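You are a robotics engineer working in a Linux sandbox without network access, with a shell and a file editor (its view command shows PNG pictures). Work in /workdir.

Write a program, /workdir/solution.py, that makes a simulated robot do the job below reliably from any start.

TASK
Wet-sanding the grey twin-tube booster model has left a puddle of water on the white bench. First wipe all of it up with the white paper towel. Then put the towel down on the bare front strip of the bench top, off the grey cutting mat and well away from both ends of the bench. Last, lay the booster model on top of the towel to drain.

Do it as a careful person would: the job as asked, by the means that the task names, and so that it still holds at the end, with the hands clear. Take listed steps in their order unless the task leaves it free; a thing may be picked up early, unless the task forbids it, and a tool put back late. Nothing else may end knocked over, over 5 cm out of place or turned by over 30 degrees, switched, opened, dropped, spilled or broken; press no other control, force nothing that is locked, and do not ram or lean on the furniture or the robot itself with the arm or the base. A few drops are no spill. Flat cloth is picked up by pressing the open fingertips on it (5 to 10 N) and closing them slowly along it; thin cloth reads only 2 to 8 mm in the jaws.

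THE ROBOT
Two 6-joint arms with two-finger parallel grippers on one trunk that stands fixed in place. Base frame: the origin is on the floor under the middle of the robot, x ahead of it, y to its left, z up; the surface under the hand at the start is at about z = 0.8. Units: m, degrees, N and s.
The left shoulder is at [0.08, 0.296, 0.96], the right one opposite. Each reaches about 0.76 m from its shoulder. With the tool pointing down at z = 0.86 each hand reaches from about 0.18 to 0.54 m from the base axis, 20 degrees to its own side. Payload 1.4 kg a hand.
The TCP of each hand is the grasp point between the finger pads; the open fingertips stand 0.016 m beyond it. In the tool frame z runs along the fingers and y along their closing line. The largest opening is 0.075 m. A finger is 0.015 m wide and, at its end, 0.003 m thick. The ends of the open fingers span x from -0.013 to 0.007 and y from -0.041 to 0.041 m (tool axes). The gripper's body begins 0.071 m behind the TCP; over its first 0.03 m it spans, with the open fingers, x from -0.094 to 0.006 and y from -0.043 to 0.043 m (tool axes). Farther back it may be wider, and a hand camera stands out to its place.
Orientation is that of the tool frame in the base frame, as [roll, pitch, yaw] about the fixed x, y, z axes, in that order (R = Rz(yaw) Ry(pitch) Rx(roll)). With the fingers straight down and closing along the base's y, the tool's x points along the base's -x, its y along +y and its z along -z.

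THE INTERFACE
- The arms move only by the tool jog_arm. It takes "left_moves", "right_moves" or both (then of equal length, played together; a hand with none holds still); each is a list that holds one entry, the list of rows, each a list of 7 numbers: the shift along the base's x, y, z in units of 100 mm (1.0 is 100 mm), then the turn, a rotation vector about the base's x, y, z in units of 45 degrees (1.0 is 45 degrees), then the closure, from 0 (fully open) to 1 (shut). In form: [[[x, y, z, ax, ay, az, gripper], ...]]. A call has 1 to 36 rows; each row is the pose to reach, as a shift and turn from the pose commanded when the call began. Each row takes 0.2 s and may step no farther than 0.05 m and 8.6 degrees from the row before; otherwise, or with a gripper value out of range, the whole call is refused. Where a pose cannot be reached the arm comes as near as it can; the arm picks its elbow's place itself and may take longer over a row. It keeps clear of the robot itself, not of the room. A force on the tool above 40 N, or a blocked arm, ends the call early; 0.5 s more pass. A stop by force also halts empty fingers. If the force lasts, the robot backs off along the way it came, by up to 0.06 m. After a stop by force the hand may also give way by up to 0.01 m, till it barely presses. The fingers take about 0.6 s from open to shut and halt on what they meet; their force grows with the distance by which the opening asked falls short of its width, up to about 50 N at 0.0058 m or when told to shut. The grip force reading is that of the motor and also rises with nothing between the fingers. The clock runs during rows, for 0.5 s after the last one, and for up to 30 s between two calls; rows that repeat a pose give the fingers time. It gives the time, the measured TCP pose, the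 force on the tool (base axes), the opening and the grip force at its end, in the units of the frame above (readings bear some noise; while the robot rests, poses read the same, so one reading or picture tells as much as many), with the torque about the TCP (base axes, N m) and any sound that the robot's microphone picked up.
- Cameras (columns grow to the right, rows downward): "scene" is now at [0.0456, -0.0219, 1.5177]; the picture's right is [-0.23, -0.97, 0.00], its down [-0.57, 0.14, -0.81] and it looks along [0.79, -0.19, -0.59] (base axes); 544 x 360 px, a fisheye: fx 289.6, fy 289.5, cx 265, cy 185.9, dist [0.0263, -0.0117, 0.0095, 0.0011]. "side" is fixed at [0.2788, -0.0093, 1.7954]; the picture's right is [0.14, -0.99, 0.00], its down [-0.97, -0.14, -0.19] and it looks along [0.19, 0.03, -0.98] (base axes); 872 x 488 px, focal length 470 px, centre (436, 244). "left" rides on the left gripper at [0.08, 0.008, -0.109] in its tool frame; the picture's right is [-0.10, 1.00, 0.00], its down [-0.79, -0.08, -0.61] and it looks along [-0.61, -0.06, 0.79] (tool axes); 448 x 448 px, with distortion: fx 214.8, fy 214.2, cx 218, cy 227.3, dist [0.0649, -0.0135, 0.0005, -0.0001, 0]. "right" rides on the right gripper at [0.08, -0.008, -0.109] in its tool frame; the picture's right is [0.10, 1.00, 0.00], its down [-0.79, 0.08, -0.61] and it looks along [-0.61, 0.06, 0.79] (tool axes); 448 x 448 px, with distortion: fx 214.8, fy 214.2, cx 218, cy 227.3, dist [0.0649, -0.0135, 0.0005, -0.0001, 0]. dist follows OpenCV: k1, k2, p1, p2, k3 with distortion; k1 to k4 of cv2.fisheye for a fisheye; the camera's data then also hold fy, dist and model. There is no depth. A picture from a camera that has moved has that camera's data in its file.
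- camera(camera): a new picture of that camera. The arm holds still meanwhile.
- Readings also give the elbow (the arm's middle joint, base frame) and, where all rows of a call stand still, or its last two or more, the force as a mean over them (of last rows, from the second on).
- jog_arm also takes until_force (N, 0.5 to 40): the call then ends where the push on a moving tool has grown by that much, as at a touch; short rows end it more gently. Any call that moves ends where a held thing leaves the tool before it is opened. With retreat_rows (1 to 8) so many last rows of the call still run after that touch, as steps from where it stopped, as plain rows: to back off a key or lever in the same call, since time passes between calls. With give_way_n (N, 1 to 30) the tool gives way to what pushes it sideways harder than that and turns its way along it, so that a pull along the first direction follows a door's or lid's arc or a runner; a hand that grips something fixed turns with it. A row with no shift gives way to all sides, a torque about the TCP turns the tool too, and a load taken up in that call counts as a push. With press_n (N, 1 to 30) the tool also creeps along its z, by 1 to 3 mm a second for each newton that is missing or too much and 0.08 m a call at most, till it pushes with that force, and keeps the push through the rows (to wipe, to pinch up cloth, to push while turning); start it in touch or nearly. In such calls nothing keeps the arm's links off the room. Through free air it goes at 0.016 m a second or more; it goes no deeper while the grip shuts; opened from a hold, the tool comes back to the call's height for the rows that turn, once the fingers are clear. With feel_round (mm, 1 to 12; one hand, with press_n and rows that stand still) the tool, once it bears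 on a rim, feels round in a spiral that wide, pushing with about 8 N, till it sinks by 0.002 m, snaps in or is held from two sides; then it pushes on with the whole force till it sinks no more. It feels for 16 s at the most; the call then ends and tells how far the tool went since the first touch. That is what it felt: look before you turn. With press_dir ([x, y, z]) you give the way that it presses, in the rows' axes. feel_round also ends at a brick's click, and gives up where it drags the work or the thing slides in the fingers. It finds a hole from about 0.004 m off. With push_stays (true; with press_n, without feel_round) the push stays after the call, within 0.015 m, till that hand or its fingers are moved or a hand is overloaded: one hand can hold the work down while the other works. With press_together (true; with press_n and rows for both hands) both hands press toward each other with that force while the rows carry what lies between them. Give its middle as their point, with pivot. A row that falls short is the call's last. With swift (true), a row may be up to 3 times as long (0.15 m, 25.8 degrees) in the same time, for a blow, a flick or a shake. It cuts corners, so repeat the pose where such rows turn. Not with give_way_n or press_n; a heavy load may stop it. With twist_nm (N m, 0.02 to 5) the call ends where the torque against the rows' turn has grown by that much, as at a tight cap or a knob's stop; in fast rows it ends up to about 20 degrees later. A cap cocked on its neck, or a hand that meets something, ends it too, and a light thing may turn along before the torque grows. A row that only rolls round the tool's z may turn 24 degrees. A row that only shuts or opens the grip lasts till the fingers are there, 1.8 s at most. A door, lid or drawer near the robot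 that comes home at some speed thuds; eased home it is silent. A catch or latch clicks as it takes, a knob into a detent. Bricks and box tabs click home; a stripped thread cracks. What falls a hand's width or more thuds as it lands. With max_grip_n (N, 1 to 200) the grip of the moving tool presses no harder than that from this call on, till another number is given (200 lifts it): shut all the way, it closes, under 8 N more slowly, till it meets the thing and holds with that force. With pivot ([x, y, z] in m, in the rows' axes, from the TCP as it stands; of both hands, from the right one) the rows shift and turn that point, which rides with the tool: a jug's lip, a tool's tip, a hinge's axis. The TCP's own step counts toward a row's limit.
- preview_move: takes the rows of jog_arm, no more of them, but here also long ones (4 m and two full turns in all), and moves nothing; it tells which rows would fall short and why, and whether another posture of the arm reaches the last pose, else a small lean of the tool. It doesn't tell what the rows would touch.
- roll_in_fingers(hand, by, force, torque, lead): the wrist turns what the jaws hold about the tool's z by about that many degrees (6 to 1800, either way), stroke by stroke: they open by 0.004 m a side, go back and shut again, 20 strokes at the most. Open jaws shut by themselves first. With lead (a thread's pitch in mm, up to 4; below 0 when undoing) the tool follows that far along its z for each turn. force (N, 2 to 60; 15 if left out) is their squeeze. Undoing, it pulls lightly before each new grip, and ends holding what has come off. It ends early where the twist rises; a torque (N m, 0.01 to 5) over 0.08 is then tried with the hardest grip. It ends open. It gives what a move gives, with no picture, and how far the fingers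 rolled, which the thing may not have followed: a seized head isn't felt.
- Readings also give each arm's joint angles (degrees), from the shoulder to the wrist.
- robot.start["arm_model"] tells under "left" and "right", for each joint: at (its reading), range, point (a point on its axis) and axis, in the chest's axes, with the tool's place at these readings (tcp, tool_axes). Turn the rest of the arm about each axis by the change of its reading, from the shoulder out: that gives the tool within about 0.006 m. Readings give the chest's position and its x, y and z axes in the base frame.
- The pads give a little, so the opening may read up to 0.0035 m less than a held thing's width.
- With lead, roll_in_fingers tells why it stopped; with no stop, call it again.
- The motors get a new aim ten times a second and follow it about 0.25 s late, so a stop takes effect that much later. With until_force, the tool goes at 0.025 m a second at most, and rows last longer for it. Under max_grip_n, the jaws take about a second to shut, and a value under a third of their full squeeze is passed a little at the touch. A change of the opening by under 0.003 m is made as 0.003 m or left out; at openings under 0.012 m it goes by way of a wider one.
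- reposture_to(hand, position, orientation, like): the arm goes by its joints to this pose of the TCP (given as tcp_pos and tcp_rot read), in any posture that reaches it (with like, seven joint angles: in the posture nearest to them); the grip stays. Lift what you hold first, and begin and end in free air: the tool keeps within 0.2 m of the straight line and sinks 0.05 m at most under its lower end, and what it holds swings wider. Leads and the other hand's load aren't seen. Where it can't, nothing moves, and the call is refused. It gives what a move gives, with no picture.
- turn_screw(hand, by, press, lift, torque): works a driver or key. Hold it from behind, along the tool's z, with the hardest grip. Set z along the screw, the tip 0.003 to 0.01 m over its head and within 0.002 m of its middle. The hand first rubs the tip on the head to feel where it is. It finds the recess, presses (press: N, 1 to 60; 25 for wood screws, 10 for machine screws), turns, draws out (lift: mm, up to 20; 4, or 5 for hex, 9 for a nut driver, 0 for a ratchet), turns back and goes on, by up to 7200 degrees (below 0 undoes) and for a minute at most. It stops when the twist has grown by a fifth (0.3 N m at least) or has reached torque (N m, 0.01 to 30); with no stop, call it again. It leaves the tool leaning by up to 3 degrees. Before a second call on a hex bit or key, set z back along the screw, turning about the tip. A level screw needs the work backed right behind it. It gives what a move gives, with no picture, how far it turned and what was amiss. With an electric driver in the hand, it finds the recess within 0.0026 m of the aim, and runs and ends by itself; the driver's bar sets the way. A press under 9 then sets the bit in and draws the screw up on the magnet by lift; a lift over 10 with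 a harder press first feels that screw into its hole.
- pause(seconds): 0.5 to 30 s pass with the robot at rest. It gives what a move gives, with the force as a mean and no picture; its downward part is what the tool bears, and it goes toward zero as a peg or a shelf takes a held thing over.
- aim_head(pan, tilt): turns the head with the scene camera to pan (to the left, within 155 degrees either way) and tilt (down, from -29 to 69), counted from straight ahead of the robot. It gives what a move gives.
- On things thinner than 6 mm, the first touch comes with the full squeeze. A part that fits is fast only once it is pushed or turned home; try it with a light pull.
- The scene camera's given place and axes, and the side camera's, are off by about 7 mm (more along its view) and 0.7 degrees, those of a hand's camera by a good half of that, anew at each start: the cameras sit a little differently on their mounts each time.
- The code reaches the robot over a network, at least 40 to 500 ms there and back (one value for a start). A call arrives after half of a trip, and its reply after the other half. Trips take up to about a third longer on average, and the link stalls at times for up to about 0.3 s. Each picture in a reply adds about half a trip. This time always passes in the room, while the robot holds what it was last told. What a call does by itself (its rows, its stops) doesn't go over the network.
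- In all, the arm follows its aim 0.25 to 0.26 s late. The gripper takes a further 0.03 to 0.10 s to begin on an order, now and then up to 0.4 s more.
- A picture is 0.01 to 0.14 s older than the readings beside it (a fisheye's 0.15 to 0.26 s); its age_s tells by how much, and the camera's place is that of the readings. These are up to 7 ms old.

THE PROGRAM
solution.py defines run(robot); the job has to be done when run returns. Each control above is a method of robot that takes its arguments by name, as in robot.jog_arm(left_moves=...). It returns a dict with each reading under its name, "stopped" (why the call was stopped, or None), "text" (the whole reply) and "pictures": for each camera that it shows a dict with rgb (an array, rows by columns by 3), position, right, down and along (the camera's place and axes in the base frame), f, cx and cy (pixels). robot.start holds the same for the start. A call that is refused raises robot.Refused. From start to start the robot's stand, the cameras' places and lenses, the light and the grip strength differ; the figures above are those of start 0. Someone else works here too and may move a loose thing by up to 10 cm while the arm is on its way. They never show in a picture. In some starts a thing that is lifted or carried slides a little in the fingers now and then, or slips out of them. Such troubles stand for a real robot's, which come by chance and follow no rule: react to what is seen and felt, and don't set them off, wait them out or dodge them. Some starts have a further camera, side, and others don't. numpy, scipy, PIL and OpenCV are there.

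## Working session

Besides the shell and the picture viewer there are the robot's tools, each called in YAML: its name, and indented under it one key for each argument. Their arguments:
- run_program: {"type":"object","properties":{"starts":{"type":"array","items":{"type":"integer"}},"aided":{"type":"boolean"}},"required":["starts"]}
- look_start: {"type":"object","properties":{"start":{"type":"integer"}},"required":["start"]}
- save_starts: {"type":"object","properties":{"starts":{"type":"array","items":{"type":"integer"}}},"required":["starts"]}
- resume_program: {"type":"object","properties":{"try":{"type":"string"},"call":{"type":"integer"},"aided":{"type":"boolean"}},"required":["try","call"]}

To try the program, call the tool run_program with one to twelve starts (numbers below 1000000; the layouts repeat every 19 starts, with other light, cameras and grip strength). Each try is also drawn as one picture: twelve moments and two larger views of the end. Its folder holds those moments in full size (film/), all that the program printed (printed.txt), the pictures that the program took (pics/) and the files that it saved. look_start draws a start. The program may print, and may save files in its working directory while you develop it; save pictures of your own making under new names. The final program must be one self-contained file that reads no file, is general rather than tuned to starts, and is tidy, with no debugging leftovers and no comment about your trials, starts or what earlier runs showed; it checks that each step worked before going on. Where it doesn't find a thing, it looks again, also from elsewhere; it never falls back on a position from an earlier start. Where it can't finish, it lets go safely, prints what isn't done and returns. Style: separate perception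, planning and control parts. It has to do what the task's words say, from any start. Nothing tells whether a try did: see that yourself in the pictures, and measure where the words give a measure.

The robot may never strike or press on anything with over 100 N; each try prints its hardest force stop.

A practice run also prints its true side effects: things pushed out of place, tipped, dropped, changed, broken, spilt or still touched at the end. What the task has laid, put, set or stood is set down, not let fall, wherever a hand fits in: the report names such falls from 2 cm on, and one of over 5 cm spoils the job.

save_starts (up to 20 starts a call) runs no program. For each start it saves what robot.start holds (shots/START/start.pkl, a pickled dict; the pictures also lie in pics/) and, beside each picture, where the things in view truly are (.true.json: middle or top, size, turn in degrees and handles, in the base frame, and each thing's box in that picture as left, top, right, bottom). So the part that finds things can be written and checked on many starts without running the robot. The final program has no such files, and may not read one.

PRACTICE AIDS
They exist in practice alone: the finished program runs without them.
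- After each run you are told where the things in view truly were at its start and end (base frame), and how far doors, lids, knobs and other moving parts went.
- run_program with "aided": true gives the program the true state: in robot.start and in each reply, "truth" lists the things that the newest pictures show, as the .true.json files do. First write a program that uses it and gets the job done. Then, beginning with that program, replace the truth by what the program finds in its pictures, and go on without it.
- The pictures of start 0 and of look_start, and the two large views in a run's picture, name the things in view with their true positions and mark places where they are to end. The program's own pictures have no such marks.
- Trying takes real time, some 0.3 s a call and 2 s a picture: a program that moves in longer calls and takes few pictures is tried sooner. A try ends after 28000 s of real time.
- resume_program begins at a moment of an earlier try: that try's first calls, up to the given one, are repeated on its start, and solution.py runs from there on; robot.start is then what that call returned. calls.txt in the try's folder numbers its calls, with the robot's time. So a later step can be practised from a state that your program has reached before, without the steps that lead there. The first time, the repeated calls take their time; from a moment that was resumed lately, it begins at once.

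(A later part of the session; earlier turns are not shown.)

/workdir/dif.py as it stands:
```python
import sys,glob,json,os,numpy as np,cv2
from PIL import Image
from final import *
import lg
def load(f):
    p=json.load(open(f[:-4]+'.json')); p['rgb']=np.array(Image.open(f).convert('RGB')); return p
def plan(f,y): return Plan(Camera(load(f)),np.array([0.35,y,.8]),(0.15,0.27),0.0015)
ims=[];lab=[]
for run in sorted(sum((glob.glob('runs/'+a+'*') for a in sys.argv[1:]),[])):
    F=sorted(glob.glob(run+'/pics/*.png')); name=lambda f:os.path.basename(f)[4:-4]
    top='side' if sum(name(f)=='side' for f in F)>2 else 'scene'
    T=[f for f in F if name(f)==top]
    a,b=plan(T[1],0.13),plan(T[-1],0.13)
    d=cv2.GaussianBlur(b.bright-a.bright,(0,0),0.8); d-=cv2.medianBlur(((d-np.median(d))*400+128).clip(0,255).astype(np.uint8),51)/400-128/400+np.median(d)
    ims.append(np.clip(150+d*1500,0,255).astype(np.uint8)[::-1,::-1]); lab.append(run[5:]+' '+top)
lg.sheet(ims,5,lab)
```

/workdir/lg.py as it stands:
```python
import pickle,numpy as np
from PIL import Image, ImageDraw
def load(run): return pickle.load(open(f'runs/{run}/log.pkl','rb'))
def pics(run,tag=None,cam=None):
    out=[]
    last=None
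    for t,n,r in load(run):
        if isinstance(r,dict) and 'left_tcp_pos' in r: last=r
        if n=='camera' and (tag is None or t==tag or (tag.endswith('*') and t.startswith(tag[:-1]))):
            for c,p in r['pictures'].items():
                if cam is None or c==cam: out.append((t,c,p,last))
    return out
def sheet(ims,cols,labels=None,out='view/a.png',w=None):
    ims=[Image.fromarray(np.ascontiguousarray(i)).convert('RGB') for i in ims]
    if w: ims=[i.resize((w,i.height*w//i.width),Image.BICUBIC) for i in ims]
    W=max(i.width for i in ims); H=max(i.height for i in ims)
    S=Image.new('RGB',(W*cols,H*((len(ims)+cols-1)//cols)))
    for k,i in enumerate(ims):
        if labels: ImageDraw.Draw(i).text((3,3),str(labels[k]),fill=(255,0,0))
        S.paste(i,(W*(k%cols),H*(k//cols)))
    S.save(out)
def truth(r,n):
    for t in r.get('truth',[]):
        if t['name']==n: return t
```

```bash
cd /workdir && python dif.py 053; for s in 312 313 314 315 316 317 318 319 320 321 322 323; do echo -n "$s: "; ls runs/053_start$s/pics/*.png | sed 's/.*\///;s/.png//' | awk -F_ '$1>8{printf "%s", ($2=="left"?"L":$2=="right"?"R":$2=="scene"?"c":"s")}'; echo; done
```

```text
312: csRRcsLLLcscsLLLLcs
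313: csRRcsLLLcscsLLLcs
314: csRRcsLLLcscsLLLcsLLLcs
315: csRRcsLLLcscsLLLcs
316: csRRcsLLLRLcscsLLLcs
317: csRRcsLcsLcsLLLcscsLLLcs
318: csRRcsLLLcscsLLLcs
319: csRRcsLLLcscsLLLcs
320: csRRcsLLLcscsLLLcs
321: csRRcsRRcsLLLcscsLLLcs
322: csRRcsLLLcscsLLLcs
323: csRRcsLLLcscsLLLcsLLLcs
```

View /workdir/view/a.png

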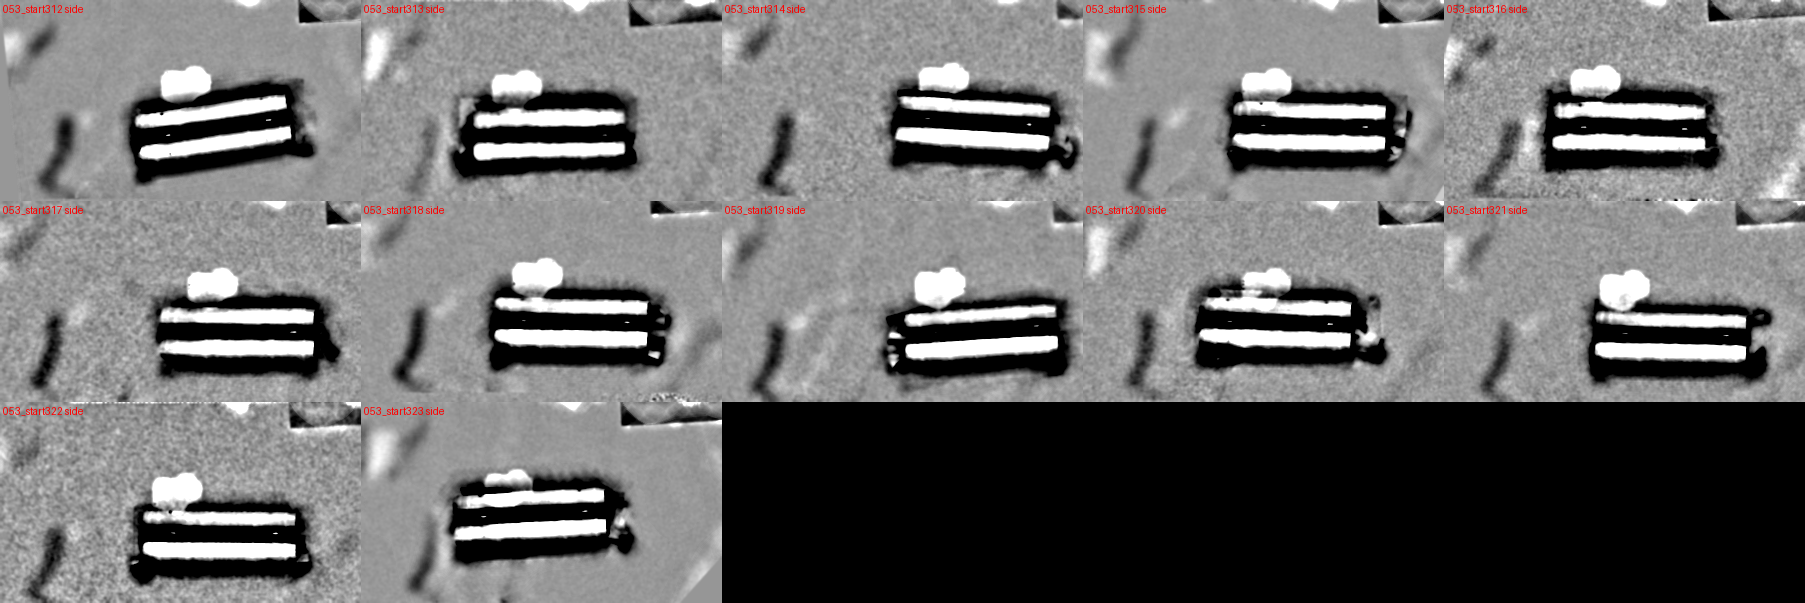

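View /workdir/runs/053_start317/film.png

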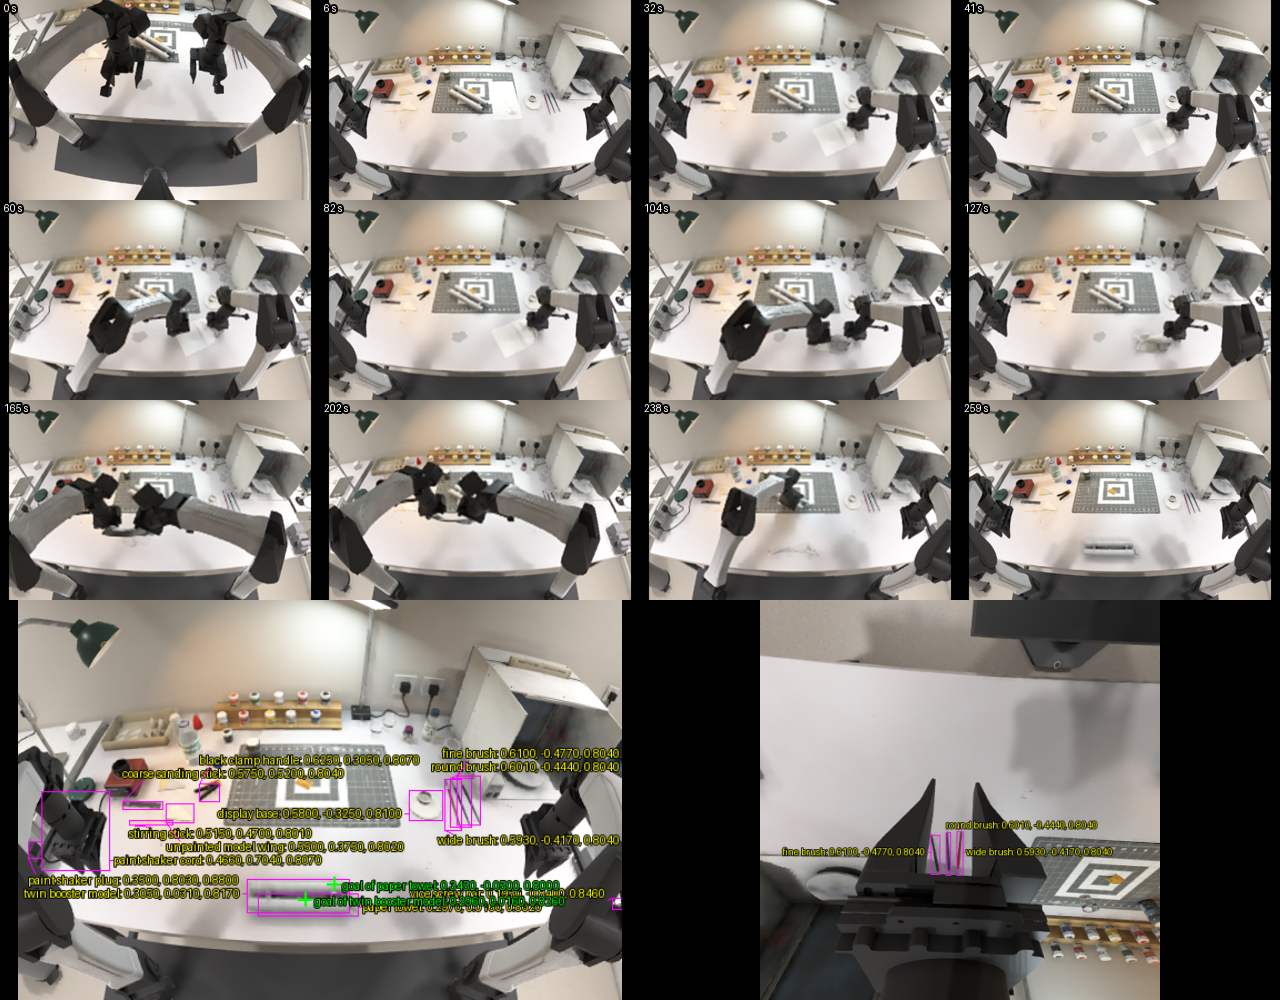

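```bash
cd /workdir && md5sum solution.py && wc -l solution.py && ls runs | grep '^053' && for s in 314 323 312; do echo == $s; cat runs/053_start$s/printed.txt; ls runs/053_start$s runs/053_start$s/pics | head -80; done
```

```text
e6d4f998545a1c31e671c3a074828f5f  solution.py
1059 solution.py
053_start312
053_start313
053_start314
053_start315
053_start316
053_start317
053_start318
053_start319
053_start320
053_start321
053_start322
053_start323
== 314
Done.
runs/053_start314:
calls.txt
film
film.png
pics
printed.txt
solution.py

runs/053_start314/pics:
000_left.json
000_left.png
000_right.json
000_right.png
000_scene.json
000_scene.png
000_side.json
000_side.png
003_left.json
003_left.png
004_right.json
004_right.png
007_scene.json
007_scene.png
008_side.json
008_side.png
009_scene.json
009_scene.png
010_side.json
010_side.png
013_right.json
013_right.png
016_right.json
016_right.png
027_scene.json
027_scene.png
028_side.json
028_side.png
031_left.json
031_left.png
034_left.json
034_left.png
069_left.json
069_left.png
079_scene.json
079_scene.png
080_side.json
080_side.png
081_scene.json
081_scene.png
082_side.json
082_side.png
086_left.json
086_left.png
090_left.json
090_left.png
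093_left.json
093_left.png
104_scene.json
104_scene.png
105_side.json
105_side.png
109_left.json
109_left.png
112_left.json
112_left.png
116_left.json
116_left.png
129_scene.json
129_scene.png
130_side.json
130_side.png
== 323
Done.
runs/053_start323:
calls.txt
film
film.png
pics
printed.txt
solution.py

runs/053_start323/pics:
000_left.json
000_left.png
000_right.json
000_right.png
000_scene.json
000_scene.png
000_side.json
000_side.png
003_left.json
003_left.png
004_right.json
004_right.png
007_scene.json
007_scene.png
008_side.json
008_side.png
009_scene.json
009_scene.png
010_side.json
010_side.png
014_right.json
014_right.png
016_right.json
016_right.png
024_scene.json
024_scene.png
025_side.json
025_side.png
028_left.json
028_left.png
031_left.json
031_left.png
064_left.json
064_left.png
073_scene.json
073_scene.png
074_side.json
074_side.png
075_scene.json
075_scene.png
076_side.json
076_side.png
080_left.json
080_left.png
084_left.json
084_left.png
087_left.json
087_left.png
099_scene.json
099_scene.png
100_side.json
100_side.png
104_left.json
104_left.png
108_left.json
108_left.png
111_left.json
111_left.png
124_scene.json
124_scene.png
125_side.json
125_side.png
== 312
Done.
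runs/053_start312:
calls.txt
film
film.png
pics
printed.txt
solution.py

runs/053_start312/pics:
000_left.json
000_left.png
000_right.json
000_right.png
000_scene.json
000_scene.png
000_side.json
000_side.png
003_left.json
003_left.png
004_right.json
004_right.png
007_scene.json
007_scene.png
008_side.json
008_side.png
009_scene.json
009_scene.png
010_side.json
010_side.png
013_right.json
013_right.png
016_right.json
016_right.png
026_scene.json
026_scene.png
027_side.json
027_side.png
030_left.json
030_left.png
033_left.json
033_left.png
068_left.json
068_left.png
077_scene.json
077_scene.png
078_side.json
078_side.png
079_scene.json
079_scene.png
080_side.json
080_side.png
084_left.json
084_left.png
088_left.json
088_left.png
091_left.json
091_left.png
097_left.json
097_left.png
110_scene.json
110_scene.png
111_side.json
111_side.png
```

```bash
cd /workdir && cat solution.py | sed -n 1,560p
```

```text
"""Wipe up the puddle with the paper towel, put the towel down on the front strip and lay the booster on it.

The right hand pinches one corner of the towel and tows it off the mat, the left hand pinches the next corner.
Stretched between them, the towel is drawn over the puddle until the hands' cameras see no more drops, and it is
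let go where the last stroke ends. A towel that has slipped is laid out as a band and taken by both ends again.
The left hand then carries the booster over by one of its tubes. Lengths are in metres, angles in degrees.
"""
from typing import NamedTuple

import cv2
import numpy as np
from scipy import ndimage
from scipy.spatial.transform import Rotation

HANDS = ("left", "right")
SIDE = {"left": 1, "right": -1}
BENCH_Z = 0.8
TOWEL_LENGTH, TOWEL_WIDTH = 0.28, 0.155
TUBE_LENGTH, TUBE_RADIUS, TUBE_SPACING = 0.222, 0.015, 0.044
TUBE_Z = BENCH_Z + TUBE_RADIUS + 0.002
MAX_OPENING = 0.075
FINGERTIP = np.array([0.007, 0.0, 0.016])       # the edge of the fingertips that a leaning hand rests on
UP = np.array([0.0, 0.0, 1.0])


def heading(angle):
    """Level unit vector for an angle."""
    return np.array([np.cos(np.radians(angle)), np.sin(np.radians(angle)), 0.0])


def bearing(vector):
    return np.degrees(np.arctan2(vector[1], vector[0]))


def wrap(angle, period=360):
    return (angle + period / 2) % period - period / 2


def at_height(point, z):
    return np.array([point[0], point[1], z])


def level(vector):
    return at_height(vector, 0.0)


def turn(axis, angle):
    return Rotation.from_rotvec(np.radians(angle) * axis).as_matrix()


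def tool_axes(yaw, lean=0.0, towards=None):
    """Fingers down, closing across `yaw`, their tips swung by `lean` in the direction `towards`."""
    hinge = heading((yaw if towards is None else towards) - 90)
    return turn(hinge, lean) @ turn(UP, yaw) @ np.diag([-1.0, 1.0, -1.0])


# ---------------------------------------------------------------- perception

# The least scores that count as seen.
CLEAR_EDGE, CLEAR_CORNER, CLEAR_TOWEL, CLEAR_BOOSTER = 0.3, 0.6, 0.45, 0.75


class Found(NamedTuple):
    """Something seen on the bench. `size` runs along and across `angle`."""
    place: np.ndarray
    angle: float
    score: float = 0.0
    size: tuple = ()

    def offset(self, points):
        """How far points lie along and across from here."""
        return (points - self.place) @ heading(self.angle), (points - self.place) @ heading(self.angle + 90)

    def covers(self, points, margin):
        along, across = self.offset(points)
        return (abs(along) < self.size[0] / 2 + margin) & (abs(across) < self.size[1] / 2 + margin)

    def is_like(self, other, tolerance):
        return max(abs(np.r_[self.place - other.place, np.subtract(self.size, other.size)])) < tolerance


def strongest(findings, enough=0.0):
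    """The finding with the highest score, if any reaches `enough`."""
    return max((found for found in findings if found and found.score >= enough),
               key=lambda found: found.score, default=None)


class Camera:
    """One picture with its lens, split into log brightness, greenness and a mask of the usable pixels."""

    def __init__(self, picture, shift=0.0):
        self.position = np.array(picture["position"]) + shift
        self.axes = Rotation.from_matrix([picture["right"], picture["down"], picture["along"]]).as_matrix()
        self.focal = np.array([picture["f"], picture.get("fy", picture["f"])])
        self.centre = np.array([picture["cx"], picture["cy"]])
        self.dist = np.array(picture.get("dist", np.zeros(5)))
        self.fisheye = picture.get("model") == "fisheye"
        rgb = np.asarray(picture["rgb"], np.float32)
        red, green, blue = cv2.split(np.log(cv2.GaussianBlur(rgb, (0, 0), 0.6) + 4))
        self.bright = (red + green + blue) / 3
        self.washed_out = (rgb.max(axis=2) > 250).astype(np.float32)
        # Paper and water are a little greener than the bench, in sun and shade alike.
        self.green = green - (red + blue) / 2
        self.usable = np.ones_like(self.bright)

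    def project(self, points):
        seen = (points - self.position) @ self.axes.T
        x, y = np.moveaxis(seen[..., :2] / np.maximum(seen[..., 2:], 1e-3), -1, 0)
        k, r2 = self.dist, x * x + y * y
        if self.fisheye:
            angle = np.arctan(np.sqrt(r2))
            scale = angle * np.polyval([*k[3::-1], 1], angle ** 2) / np.sqrt(r2 + 1e-12)
            bent = x * scale, y * scale
        else:
            scale = np.polyval([k[4], k[1], k[0], 1], np.minimum(r2, 3.5))
            bent = (x * scale + 2 * k[2] * x * y + k[3] * (r2 + 2 * x * x),
                    y * scale + 2 * k[3] * x * y + k[2] * (r2 + 2 * y * y))
        return np.stack(bent, axis=-1) * self.focal + self.centre

    def fingertip_error(self, place, axes):
        """How far (tool axes) this hand camera is off its given place, from where its shut fingers end."""
        tip = place + axes @ FINGERTIP
        expected = self.project(tip)
        left, top = np.round(expected).astype(int) - 30
        window = np.exp(self.bright[top:top + 61, left:left + 61])
        patches, _ = ndimage.label(window < np.mean(np.percentile(window, [2, 70])))
        fingers = patches[-1, window[-1].argmin()]
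        rows, columns = np.nonzero(patches == fingers)
        if not fingers or rows.min() < 5:
            return np.zeros(3)
        seen = np.array([left + columns[rows < rows.min() + 6].mean(), top + rows.min() - 0.5])
        error = axes.T @ self.axes[:2].T @ ((expected - seen) / self.focal * np.linalg.norm(tip - self.position))
        return error if np.linalg.norm(error) < 0.013 else np.zeros(3)

    def mask_gripper(self, place, axes, opening):
        """Take the fingers and the body of the hand that carries this camera out of the picture."""
        parts = [[(x, side * (opening / 2 + y), z) for front, thick, z in ((0.008, 0.007, 0.02), (0.014, 0.031, -0.055))
                  for x in (-0.016, front) for y in (-0.003, thick)] for side in (1, -1)]
        parts.append([(x, y, z) for x in (-0.1, 0.012) for y in (-0.056, 0.056) for z in (-0.066, -0.1)])
        for corners in parts:
            outline = self.project(place + np.array(corners) @ axes.T)
            cv2.fillConvexPoly(self.usable, cv2.convexHull(outline.astype(np.int32)), 0)


class Plan:
    """A picture redrawn as seen from straight above. Axis 0 runs along `angle`, axis 1 to the left of it."""

    def __init__(self, camera, centre, reach, step, angle=0.0):
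        self.centre, self.step, self.angle = centre, step, angle
        self.along, self.across = np.meshgrid(*[np.arange(-round(r / step), round(r / step) + 1) * step
                                                for r in np.broadcast_to(reach, 2)], indexing="ij")
        self.points = centre + self.along[..., None] * heading(angle) + self.across[..., None] * heading(angle + 90)
        pixels = camera.project(self.points).astype(np.float32)
        self.bright, self.green, self.washed_out, self.usable = (
            cv2.remap(layer, pixels, None, cv2.INTER_LINEAR)
            for layer in (camera.bright, camera.green, camera.washed_out, camera.usable))

    def box(self, layer, along, across):
        """For every point, the mean of a layer over a rectangle that is given relative to this point."""
        spans = np.sort([along, across]) / self.step
        rows, columns = 2 * np.round((spans[:, 1] - spans[:, 0] - 1) / 2).clip(0).astype(int) + 1
        shift = -np.round(spans.mean(axis=1)).astype(int)
        return np.roll(cv2.blur(np.asarray(layer, np.float32), (columns, rows)), shift, (0, 1))

    def step_up(self, layer, axis, depth=0.009):
        """How clearly (-1 to 1) a layer steps up by 1 or more across every point, going along an axis."""
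        def band(values, near, far):
            return self.box(values, *[(near, far), (-0.006, 0.006)][::1 - 2 * axis])
        rise = band(layer, 0.001, depth) - band(layer, -depth, -0.001)
        rise *= band(self.usable, -depth, depth) > 0.99
        return rise / ndimage.maximum_filter1d(abs(rise), 2 * round(depth / self.step) + 1, axis).clip(1)

    def paper_edges(self):
        """Where paper begins, going along axis 0 and going along axis 1."""
        paper = self.bright / 0.1 + self.green / 0.024
        return self.step_up(paper, 0), self.step_up(paper, 1)

    def too_dark(self, along, across):
        """For every point, the share of a rectangle beside it that is too dark to be paper."""
        seen = self.usable > 0.99
        white = np.percentile(self.bright[seen], 85) if seen.any() else 0
        return self.box(seen & (self.bright < white - 0.4), along, across)


def best_match(camera, rate, centre, radius, extent, step, angles):
    """The place within `radius` and the angle at which `rate` (a plan to a map of scores) is highest."""
    def best(centre, radius, step, angle):
        plan = Plan(camera, centre, radius + np.array(extent), step, angle)
        scores = np.where(np.hypot(plan.along, plan.across) <= radius, rate(plan), -np.inf)
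        index = np.unravel_index(scores.argmax(), scores.shape)
        return Found(plan.points[index], angle, float(scores[index]))
    rough = max((best(centre, radius, 2 * step, angle) for angle in angles), key=lambda found: found.score)
    return max((best(rough.place, 0.012, step, rough.angle + change) for change in range(-3, 4)),
               key=lambda found: found.score)


def find_flat_towel(camera, strip, centre, radius):
    """The towel as a rectangle of its full size. Against a washed-out bench, two edges that meet are all there is."""
    length, width = TOWEL_LENGTH / 2, TOWEL_WIDTH / 2

    def rate(plan):
        ends, sides = plan.paper_edges()
        on_bench = plan.points[..., 0] > strip.front + 0.03
        long = [sign * plan.box(sides * on_bench, (-length, length), (-sign * width,) * 2) for sign in (1, -1)]
        short = [sign * plan.box(ends * on_bench, (-sign * length,) * 2, (-width, width)) for sign in (1, -1)]
        outline = (length * sum(long) + width * sum(short)) / (2 * length + 2 * width)
        dark = plan.too_dark((0.01 - length, length - 0.01), (0.01 - width, width - 0.01))
        return 0.6 * outline + 0.4 * np.minimum(np.maximum(*long), np.maximum(*short)) - 2 * dark
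    found = best_match(camera, rate, at_height(centre, BENCH_Z), radius, (0.16, 0.1), 0.002, range(-90, 90, 3))
    return found._replace(size=(TOWEL_LENGTH, TOWEL_WIDTH))


def find_corner(camera, guess, side, radius):
    """A corner of the towel near a guess. Its long edge leaves along the angle, with the paper to `side` of it.

    An edge that lies in a washed-out part of the picture is taken from the guess, and the score is then 0."""
    def edges(plan):
        ends, sides = plan.paper_edges()
        long = plan.box(side * sides, (0.004, 0.08), (0, 0)) - 0.5 * plan.box(side * sides, (-0.03, -0.012), (0, 0))
        return long, plan.box(ends, (0, 0), (side * 0.004, side * 0.07))

    def rate(plan):
        long, short = edges(plan)
        dark = plan.too_dark((0.005, 0.04), (side * 0.005, side * 0.04))
        return (long + short + np.minimum(long, short)) / 3 - 3 * dark
    found = best_match(camera, rate, guess.place, radius, (0.1, 0.09), 0.001, guess.angle + np.arange(-20, 21, 4))
    long, short = (float(edge[100, 100]) for edge in edges(Plan(camera, found.place, 0.1, 0.001, found.angle)))
    if min(long, short) > CLEAR_EDGE and found.score > CLEAR_CORNER:
        return found
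    if Plan(camera, guess.place, 0.04, 0.002).washed_out.mean() < 0.25:
        return None
    if long < CLEAR_EDGE or abs(wrap(found.angle - guess.angle)) > 12:
        return guess._replace(score=0.0)
    return Found(found.place + found.offset(guess.place)[0] * heading(found.angle), found.angle)


def tube_pattern(plan):
    """Where a dark gap runs along axis 0 between two light tubes which, unlike the mat with its grid, are smooth.

    Returns the scores, and where all of this width is in view."""
    def strip(layer, middle, width):
        return plan.box(layer, (-0.005, 0.005), (middle - width, middle + width))

    def tubes(layer):
        return [strip(layer, side * TUBE_SPACING / 2, 0.009) for side in (1, -1)]
    contrast = np.minimum(*tubes(plan.bright)) - strip(plan.bright, 0, 0.004)
    grain = np.maximum(*tubes(abs(plan.bright - plan.box(plan.bright, (-0.005, 0.005), (0, 0)))))
    seen = strip(plan.usable, 0, TUBE_SPACING / 2 + 0.009) > 0.99
    return (np.tanh(contrast / 0.4) + 0.05 * contrast - np.clip(grain / 0.03 - 1, 0, 0.5)) * seen, seen


def find_booster(camera, centre, radius):
    """The pattern of the two tubes over their whole length and no farther."""
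    half = TUBE_LENGTH / 2

    def rate(plan):
        pattern, _ = tube_pattern(plan)
        beyond = sum(plan.box(pattern.clip(0), (sign * (half + 0.006), sign * (half + 0.026)), (0, 0))
                     for sign in (1, -1))
        return plan.box(pattern, (-half, half), (0, 0)) - 0.15 * beyond
    found = best_match(camera, rate, at_height(centre, TUBE_Z), radius, (0.15, 0.04), 0.0015, range(-90, 90, 4))
    # The ends are seen on the tubes' tops, which a slanting view shifts away from the camera.
    slant = found.offset(camera.position)[0] / (camera.position[2] - TUBE_Z)
    return found._replace(place=found.place + TUBE_RADIUS * slant * heading(found.angle),
                          size=(TUBE_LENGTH, TUBE_SPACING + 2 * TUBE_RADIUS))


def find_tubes(camera, booster, radius):
    """A close view of a part of the booster tells its direction and sideways place, but not its lengthwise one."""
    def rate(plan):
        pattern, seen = (plan.box(layer, (-0.08, 0.08), (0, 0)) for layer in tube_pattern(plan))
        return pattern / seen.clip(0.3) - (abs(booster.offset(plan.points)[0]) > 0.002)
    return best_match(camera, rate, booster.place, radius, (0.09, 0.04), 0.001, booster.angle + np.arange(-12, 13, 3))


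class Strip(NamedTuple):
    """The bare part of the bench: x of its front edge and of the mat, y as far as the front edge was seen."""
    front: float
    back: float
    right: float
    left: float


def find_strip(camera):
    """Going away from the robot, the picture turns white at the front edge and dark again at the mat."""
    plan = Plan(camera, np.array([0.4, 0.0, BENCH_Z]), (0.33, 1.0), 0.003)
    steps = plan.step_up(plan.bright / 0.12, 0, depth=0.012)[9:-9]
    x, y = plan.points[9:-9, 0, 0], plan.points[0, :, 1]
    profile = steps[:, abs(y) < 0.35].mean(axis=1)
    rises = np.flatnonzero((profile == ndimage.maximum_filter1d(profile, 7)) & (profile > 0.5))
    falls = np.flatnonzero((profile == ndimage.minimum_filter1d(profile, 7)) & (profile < -0.2))
    if not len(rises) or not any(x[falls] > x[rises[0]] + 0.15):
        return None
    back = falls[x[falls] > x[rises[0]] + 0.15][0]
    front = rises[x[rises] < x[back] - 0.15][-1]
    edge = y[ndimage.uniform_filter1d(steps[max(front - 10, 0):front + 5].max(axis=0), 17) > 0.5]
    return Strip(x[front], x[back], edge.min(initial=0), edge.max(initial=0))


def first_strip(cameras):
    """The head's camera comes first: it looks at the bench's dark front face."""
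    return next(filter(None, map(find_strip, cameras)), None)


def bench_contrast(camera, strip, middle, blur):
    """A plan of the strip, and how much darker and how much greener than the bench around it each point is."""
    centre = np.array([(strip.front + strip.back) / 2, middle, BENCH_Z])
    plan = Plan(camera, centre, ((strip.back - strip.front) / 2 - 0.015, 0.38), 0.002)
    seen = plan.usable > 0.99
    if seen.mean() < 0.2:
        return plan, 0 * plan.bright, 0 * plan.green
    white = np.median(plan.bright[seen])
    seen &= ndimage.minimum_filter(plan.bright, 5) > white - 0.8
    bright = np.where(seen, plan.bright - white, 0)
    around = cv2.medianBlur((bright * 200 + 160).clip(0, 255).astype(np.uint8), 71) / 200 - 0.8
    terms = np.stack([plan.along ** i * plan.across ** j for i in range(2) for j in range(4 - 2 * i)], axis=-1)
    green, bare = cv2.GaussianBlur(np.where(seen, plan.green, np.median(plan.green[seen])), (0, 0), blur / 0.002), seen
    for _ in range(4):
        greener = green - terms @ np.linalg.lstsq(terms[bare], green[bare], rcond=None)[0]
        bare = seen & (abs(greener) <= np.percentile(abs(greener[seen]), 70))
    return plan, cv2.GaussianBlur(around - bright, (0, 0), 1.5) * seen, greener * seen * (plan.washed_out < 0.5)


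def find_water(camera, strip, middle, hidden=None):
    """The largest patch within the strip that is both darker and greener than the bench. Its score is its area."""
    plan, darker, greener = bench_contrast(camera, strip, middle, 0.004)
    wet = np.minimum(darker / 0.15, greener / 0.01)
    patches, count = ndimage.label((wet > 0.4) & (True if hidden is None else ~hidden(plan.points)))
    inner = np.setdiff1d(np.arange(1, count + 1), patches[[0, -1]])
    if not len(inner):
        return None
    patch = patches == inner[np.argmax(ndimage.sum(wet.clip(0, 1), patches, inner))]
    points = plan.points[patch]
    low, high = points.min(axis=0), points.max(axis=0)
    return Found((low + high) / 2, 0.0, float(wet[patch].clip(0, 1).sum() * plan.step ** 2), tuple(high - low)[:2])


def find_drops(camera, centre):
    """The area of small dark spots around the place that is being wiped, short of the towel's shadow on the right."""
    plan = Plan(camera, centre + [0, 0.025, 0], (0.08, 0.135), 0.001)
    bright = cv2.GaussianBlur(plan.bright, (0, 0), 1.2)
    darker = ndimage.grey_closing(bright, 21) - bright
    spots = (darker > 0.07) & (ndimage.minimum_filter(plan.usable, 9) > 0.99)
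    return float(ndimage.binary_opening(spots, np.ones((3, 3)))[10:-10, 10:-10].sum() * plan.step ** 2)


def find_laid_towel(camera, strip, middle):
    """The towel on the strip in whatever shape: middle, direction, length and width. Its score is its area."""
    plan, _, greener = bench_contrast(camera, strip, middle, 0.006)
    patches, count = ndimage.label(ndimage.binary_opening(greener > 0.006, np.ones((9, 9))))
    if not count:
        return None
    patch = patches == 1 + np.argmax(np.bincount(patches.ravel())[1:])
    points = plan.points[ndimage.binary_fill_holes(patch)]
    spread, directions = np.linalg.eigh(np.cov(points[:, :2].T))
    return Found(points.mean(axis=0), wrap(bearing(directions[:, 1]) - 90, 180) + 90,
                 len(points) * plan.step ** 2, tuple(np.sqrt(12 * spread[::-1])))


def find_moved_towel(camera, strip, towel, booster):
    """Where the laid towel fits clearly better than where it was, judged by all that the booster doesn't hide."""
    plan, _, greener = bench_contrast(camera, strip, towel.place[1], 0.006)
    paper = np.clip(greener / 0.006 - 1, -1, 1) * ~booster.covers(plan.points, 0.006)
    nearby, fits = np.hypot(*towel.offset(plan.points)) < 0.12, []
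    for angle in towel.angle + np.arange(-30, 31, 6):
        outline = Found(plan.centre, angle, size=towel.size).covers(plan.points, 0)
        fit = (cv2.filter2D(paper + 1, -1, outline / outline.sum(), borderType=cv2.BORDER_CONSTANT) - 1) * nearby
        fits.append(Found(plan.points.reshape(-1, 3)[fit.argmax()], angle, float(fit.max()), towel.size))
    return strongest(fits, max(paper[towel.covers(plan.points, 0)].mean() + 0.2, 0.1))


class Sight:
    """Takes the pictures, and keeps what has been learnt about how each camera is off its given place."""

    def __init__(self, robot, arms):
        self.robot, self.arms = robot, arms
        self.shifts = {name: np.zeros(3) for name in ("scene", "side") if name in robot.start["pictures"]}
        self.mounts = {hand: np.zeros(3) for hand in HANDS}
        self.pictures = {}

    def take(self, name):
        return self.robot.camera(camera=name)["pictures"][name]

    def overhead(self):
        self.pictures = {name: self.take(name) for name in self.shifts}
        return self.cameras(self.pictures)

    def cameras(self, pictures):
        return [Camera(picture, self.shifts[name]) for name, picture in pictures.items()]

    def from_hand(self, hand):
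        place, axes = self.arms.pose(hand)
        camera = Camera(self.take(hand), axes @ self.mounts[hand])
        camera.mask_gripper(place, axes, self.arms.opening(hand))
        return camera

    def align_hand(self, hand):
        """With the fingers shut above the white bench: make the camera see them where they are."""
        self.mounts[hand] = Camera(self.take(hand)).fingertip_error(*self.arms.pose(hand))

    def align_overhead(self, corner, side):
        """Make the overhead cameras see a corner of the towel where a hand has seen it from close by."""
        for name, picture in self.pictures.items():
            seen = find_corner(Camera(picture), corner, side, 0.045)
            if seen and seen.score:
                self.shifts[name] = corner.place - seen.place


# ---------------------------------------------------------------- planning

SHOULDER = {hand: np.array([0.06, 0.3 * SIDE[hand], 0.96]) for hand in HANDS}
PARK = {hand: (np.array([0.25, 0.45 * SIDE[hand], 1.0]), tool_axes(0)) for hand in HANDS}
PINCH_OPENING = 0.05
PINCH_DEPTH, PINCH_INSET = 0.018, 0.031         # of the fingertips' middle, from the short and the long edge
TOW_Z = BENCH_Z + 0.028
TRAIL, TRAIL_SKEW = 0.215, 21                   # a towed sheet turns about a point this far from its pinched corner
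HANG = 0.11                                     # of the towel below the fingers
BAND_LENGTH, BAND_WIDTH = 0.24, 0.07            # of a towel that has hung from one hand
TUBE_OPENING = 0.046
CARRY = 0.04 * UP
FAR_LOOK, NEAR_LOOK = 0.12, 0.05                # how far short of the booster the hand stops to look
STRETCH_AXES = {"left": tool_axes(-80, 12, -30), "right": tool_axes(80, 31, 52)}


def lookout_pose(hand, place):
    """A pose from which this hand's camera sees a place in front of its fingers."""
    away = level(place - SHOULDER[hand])
    angle, reach = bearing(away), np.clip(np.linalg.norm(away) - 0.1, 0.3, 0.5)
    return at_height(SHOULDER[hand] + reach * heading(angle), BENCH_Z + 0.2), tool_axes(angle, 25)


def farther(hand, place, axes):
    """The same pose a little farther from the shoulder, to see whether there is reach to spare."""
    return place + 0.012 * heading(bearing(place - SHOULDER[hand])), axes


def corner_for(hand, towel):
    """The corner on this hand's side of the long edge that faces the robot (or will, once the towel is turned)."""
    angle, (length, width) = wrap(towel.angle - 45, 180) + 45, towel.size
    place = towel.place + SIDE[hand] * length / 2 * heading(angle) + width / 2 * heading(angle + 90)
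    return Found(place, wrap(angle + 180 * (hand == "left")))


def towel_from(hand, tip, angle):
    """Where a flat towel lies that this hand has pinched, if its long edge leaves the hand along `angle`."""
    middle = (tip + (TOWEL_LENGTH / 2 - PINCH_DEPTH) * heading(angle)
              + SIDE[hand] * (TOWEL_WIDTH / 2 - PINCH_INSET) * heading(angle + 90))
    return Found(at_height(middle, BENCH_Z), angle, size=(TOWEL_LENGTH, TOWEL_WIDTH))


def pinch_pose(hand, corner, lean):
    """Both fingertips on the paper, closing across the long edge. A corner that was only guessed gets more room."""
    room = 0.0 if corner.score else 0.008
    tip = (corner.place + (PINCH_DEPTH + room) * heading(corner.angle)
           + SIDE[hand] * (PINCH_INSET + room / 2) * heading(corner.angle + 90))
    axes = tool_axes(corner.angle, lean)
    return tip - axes @ FINGERTIP, axes


def tow_path(start, angle, strip):
    """A way for the right hand that leaves the towel flat along the strip, its far end in reach of the left hand.

    The sheet follows like a trailer: it is drawn off the mat, swung round its axle, and backed up if need be.
    Returns the poses and the direction of the long edge at the end."""
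    place, trail = at_height(start, TOW_Z), angle - TRAIL_SKEW
    axle, poses = place + TRAIL * heading(trail), []
    if angle < 60:
        near = max(strip.front + 0.02, 0.21)
        stops = [np.array([(start[0] + near) / 2, start[1] - 0.035, TOW_Z]), np.array([near, start[1] - 0.055, TOW_Z])]
        poses += [(stops[0], tool_axes(angle + 15, 12)), (stops[1], tool_axes(angle + 35))]
        for point in np.concatenate([np.linspace(place, stops[0]), np.linspace(*stops)]):
            trail = bearing(axle - point)
            axle = point + TRAIL * heading(trail)
        poses += [(axle - TRAIL * heading(swing), tool_axes(max(swing + 20, angle + 35), 4))
                  for swing in np.linspace(trail, 70, 6)[1:]]
        place, trail = poses[-1][0], 70
    free = corner_for("left", towel_from("right", place, trail + TRAIL_SKEW))
    back_up = np.clip(-0.045 - free.place[1], 0, 0.06)
    poses.append((place + back_up * heading(trail), tool_axes(min(trail + 18, 90), 8)))
    return poses, trail + TRAIL_SKEW


def band_path(hand, strip):
    """Up until the towel hangs free from this hand, then down and sideways, which lays it straight along the strip."""
    return [(np.array([strip.front + 0.13, y * SIDE[hand], z]), tool_axes(-85 * SIDE[hand], lean))
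            for y, z, lean in ((0.0, BENCH_Z + 0.3, 30), (0.22, TOW_Z, 10), (0.29, TOW_Z, 10))]


def band_from(hand, tip, misses):
    """Where the band lies that this hand has laid out. Each miss of its far end suggests that it is shorter."""
    length = BAND_LENGTH - 0.025 * (misses % 3)
    return Found(at_height(tip - [0, SIDE[hand] * length / 2, 0], BENCH_Z), 90.0, size=(length, BAND_WIDTH))


def towel_between(tips, flat):
    """Where the towel lies at the end of an inward stroke: it trails behind the fingertips."""
    width = 0.095 if flat else 0.055
    return Found(at_height(np.mean(tips, axis=0) + [width / 2 - 0.002, 0, 0], BENCH_Z), 90.0,
                 size=(np.linalg.norm(tips[0] - tips[1]) + 2 * PINCH_DEPTH, width))


class Wipe(NamedTuple):
    """One stroke of the stretched towel, from `start` to `end` in x.

    Its ways are lists of x, y and height of the point midway between the two hands' fingertips."""
    start: float
    end: float
    y: float

    @property
    def sense(self):
        return np.sign(self.end - self.start)

    def hang(self):
        return [(self.start, self.y, HANG + 0.04)]

    def lay(self):
        return [(self.start, self.y, HANG + 0.01), (self.start + 0.1 * self.sense, self.y, 0.003)]

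    def draw(self):
        return [(self.end, self.y, 0.003)]

    def peel(self):
        """Back over the towel and up, so that it drags no water along."""
        return [(self.end - 0.07 * self.sense, self.y, 0.09), (self.end - 0.08 * self.sense, self.y, HANG + 0.04)]


def wipe_outward(water, strip):
    """From before the water to just past it."""
    x, y, _ = water.place
    start = max(x - 0.12, strip.front + 0.05)
    return Wipe(start, max(x + water.size[0] / 2 + 0.01, start + 0.11), y + 0.035)


def wipe_inward(water, strip, lane, overrun):
    """From the mat's edge back over the same spot, with the part of the towel that `lane` picks."""
    x, y, _ = water.place
    return Wipe(strip.back - 0.032, np.clip(x - overrun, strip.front + 0.07, strip.back - 0.2), y + lane)


def stretch_poses(points, span):
    return {hand: [(np.array([x, y + SIDE[hand] * span / 2, BENCH_Z + height]) - axes @ FINGERTIP, axes)
                   for x, y, height in points] for hand, axes in STRETCH_AXES.items()}


class TubeGrip(NamedTuple):
    """The left hand round the middle of the nearer tube, leaning away from the shoulder, one way round or the other."""
    lean: float
    way_round: int

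    def pose(self, booster, back=0.0, opening=TUBE_OPENING):
        """`back` short of the grip. While the fingers are open, the farther one is in line with the gap."""
        outward = bearing(booster.place - SHOULDER["left"])
        across = outward + wrap(booster.angle + 90 - outward, 180)
        axes = tool_axes(across + 90 * self.way_round, self.lean, across)
        aside = max(opening / 2 + 0.0015 - TUBE_SPACING / 2 * np.cos(np.radians(self.lean)), 0)
        tube = booster.place - TUBE_SPACING / 2 * heading(across)
        return tube - (back + 0.003 + self.lean / 4000) * axes[:, 2] + self.way_round * aside * axes[:, 1], axes

    def carried(self, booster, target, by):
```

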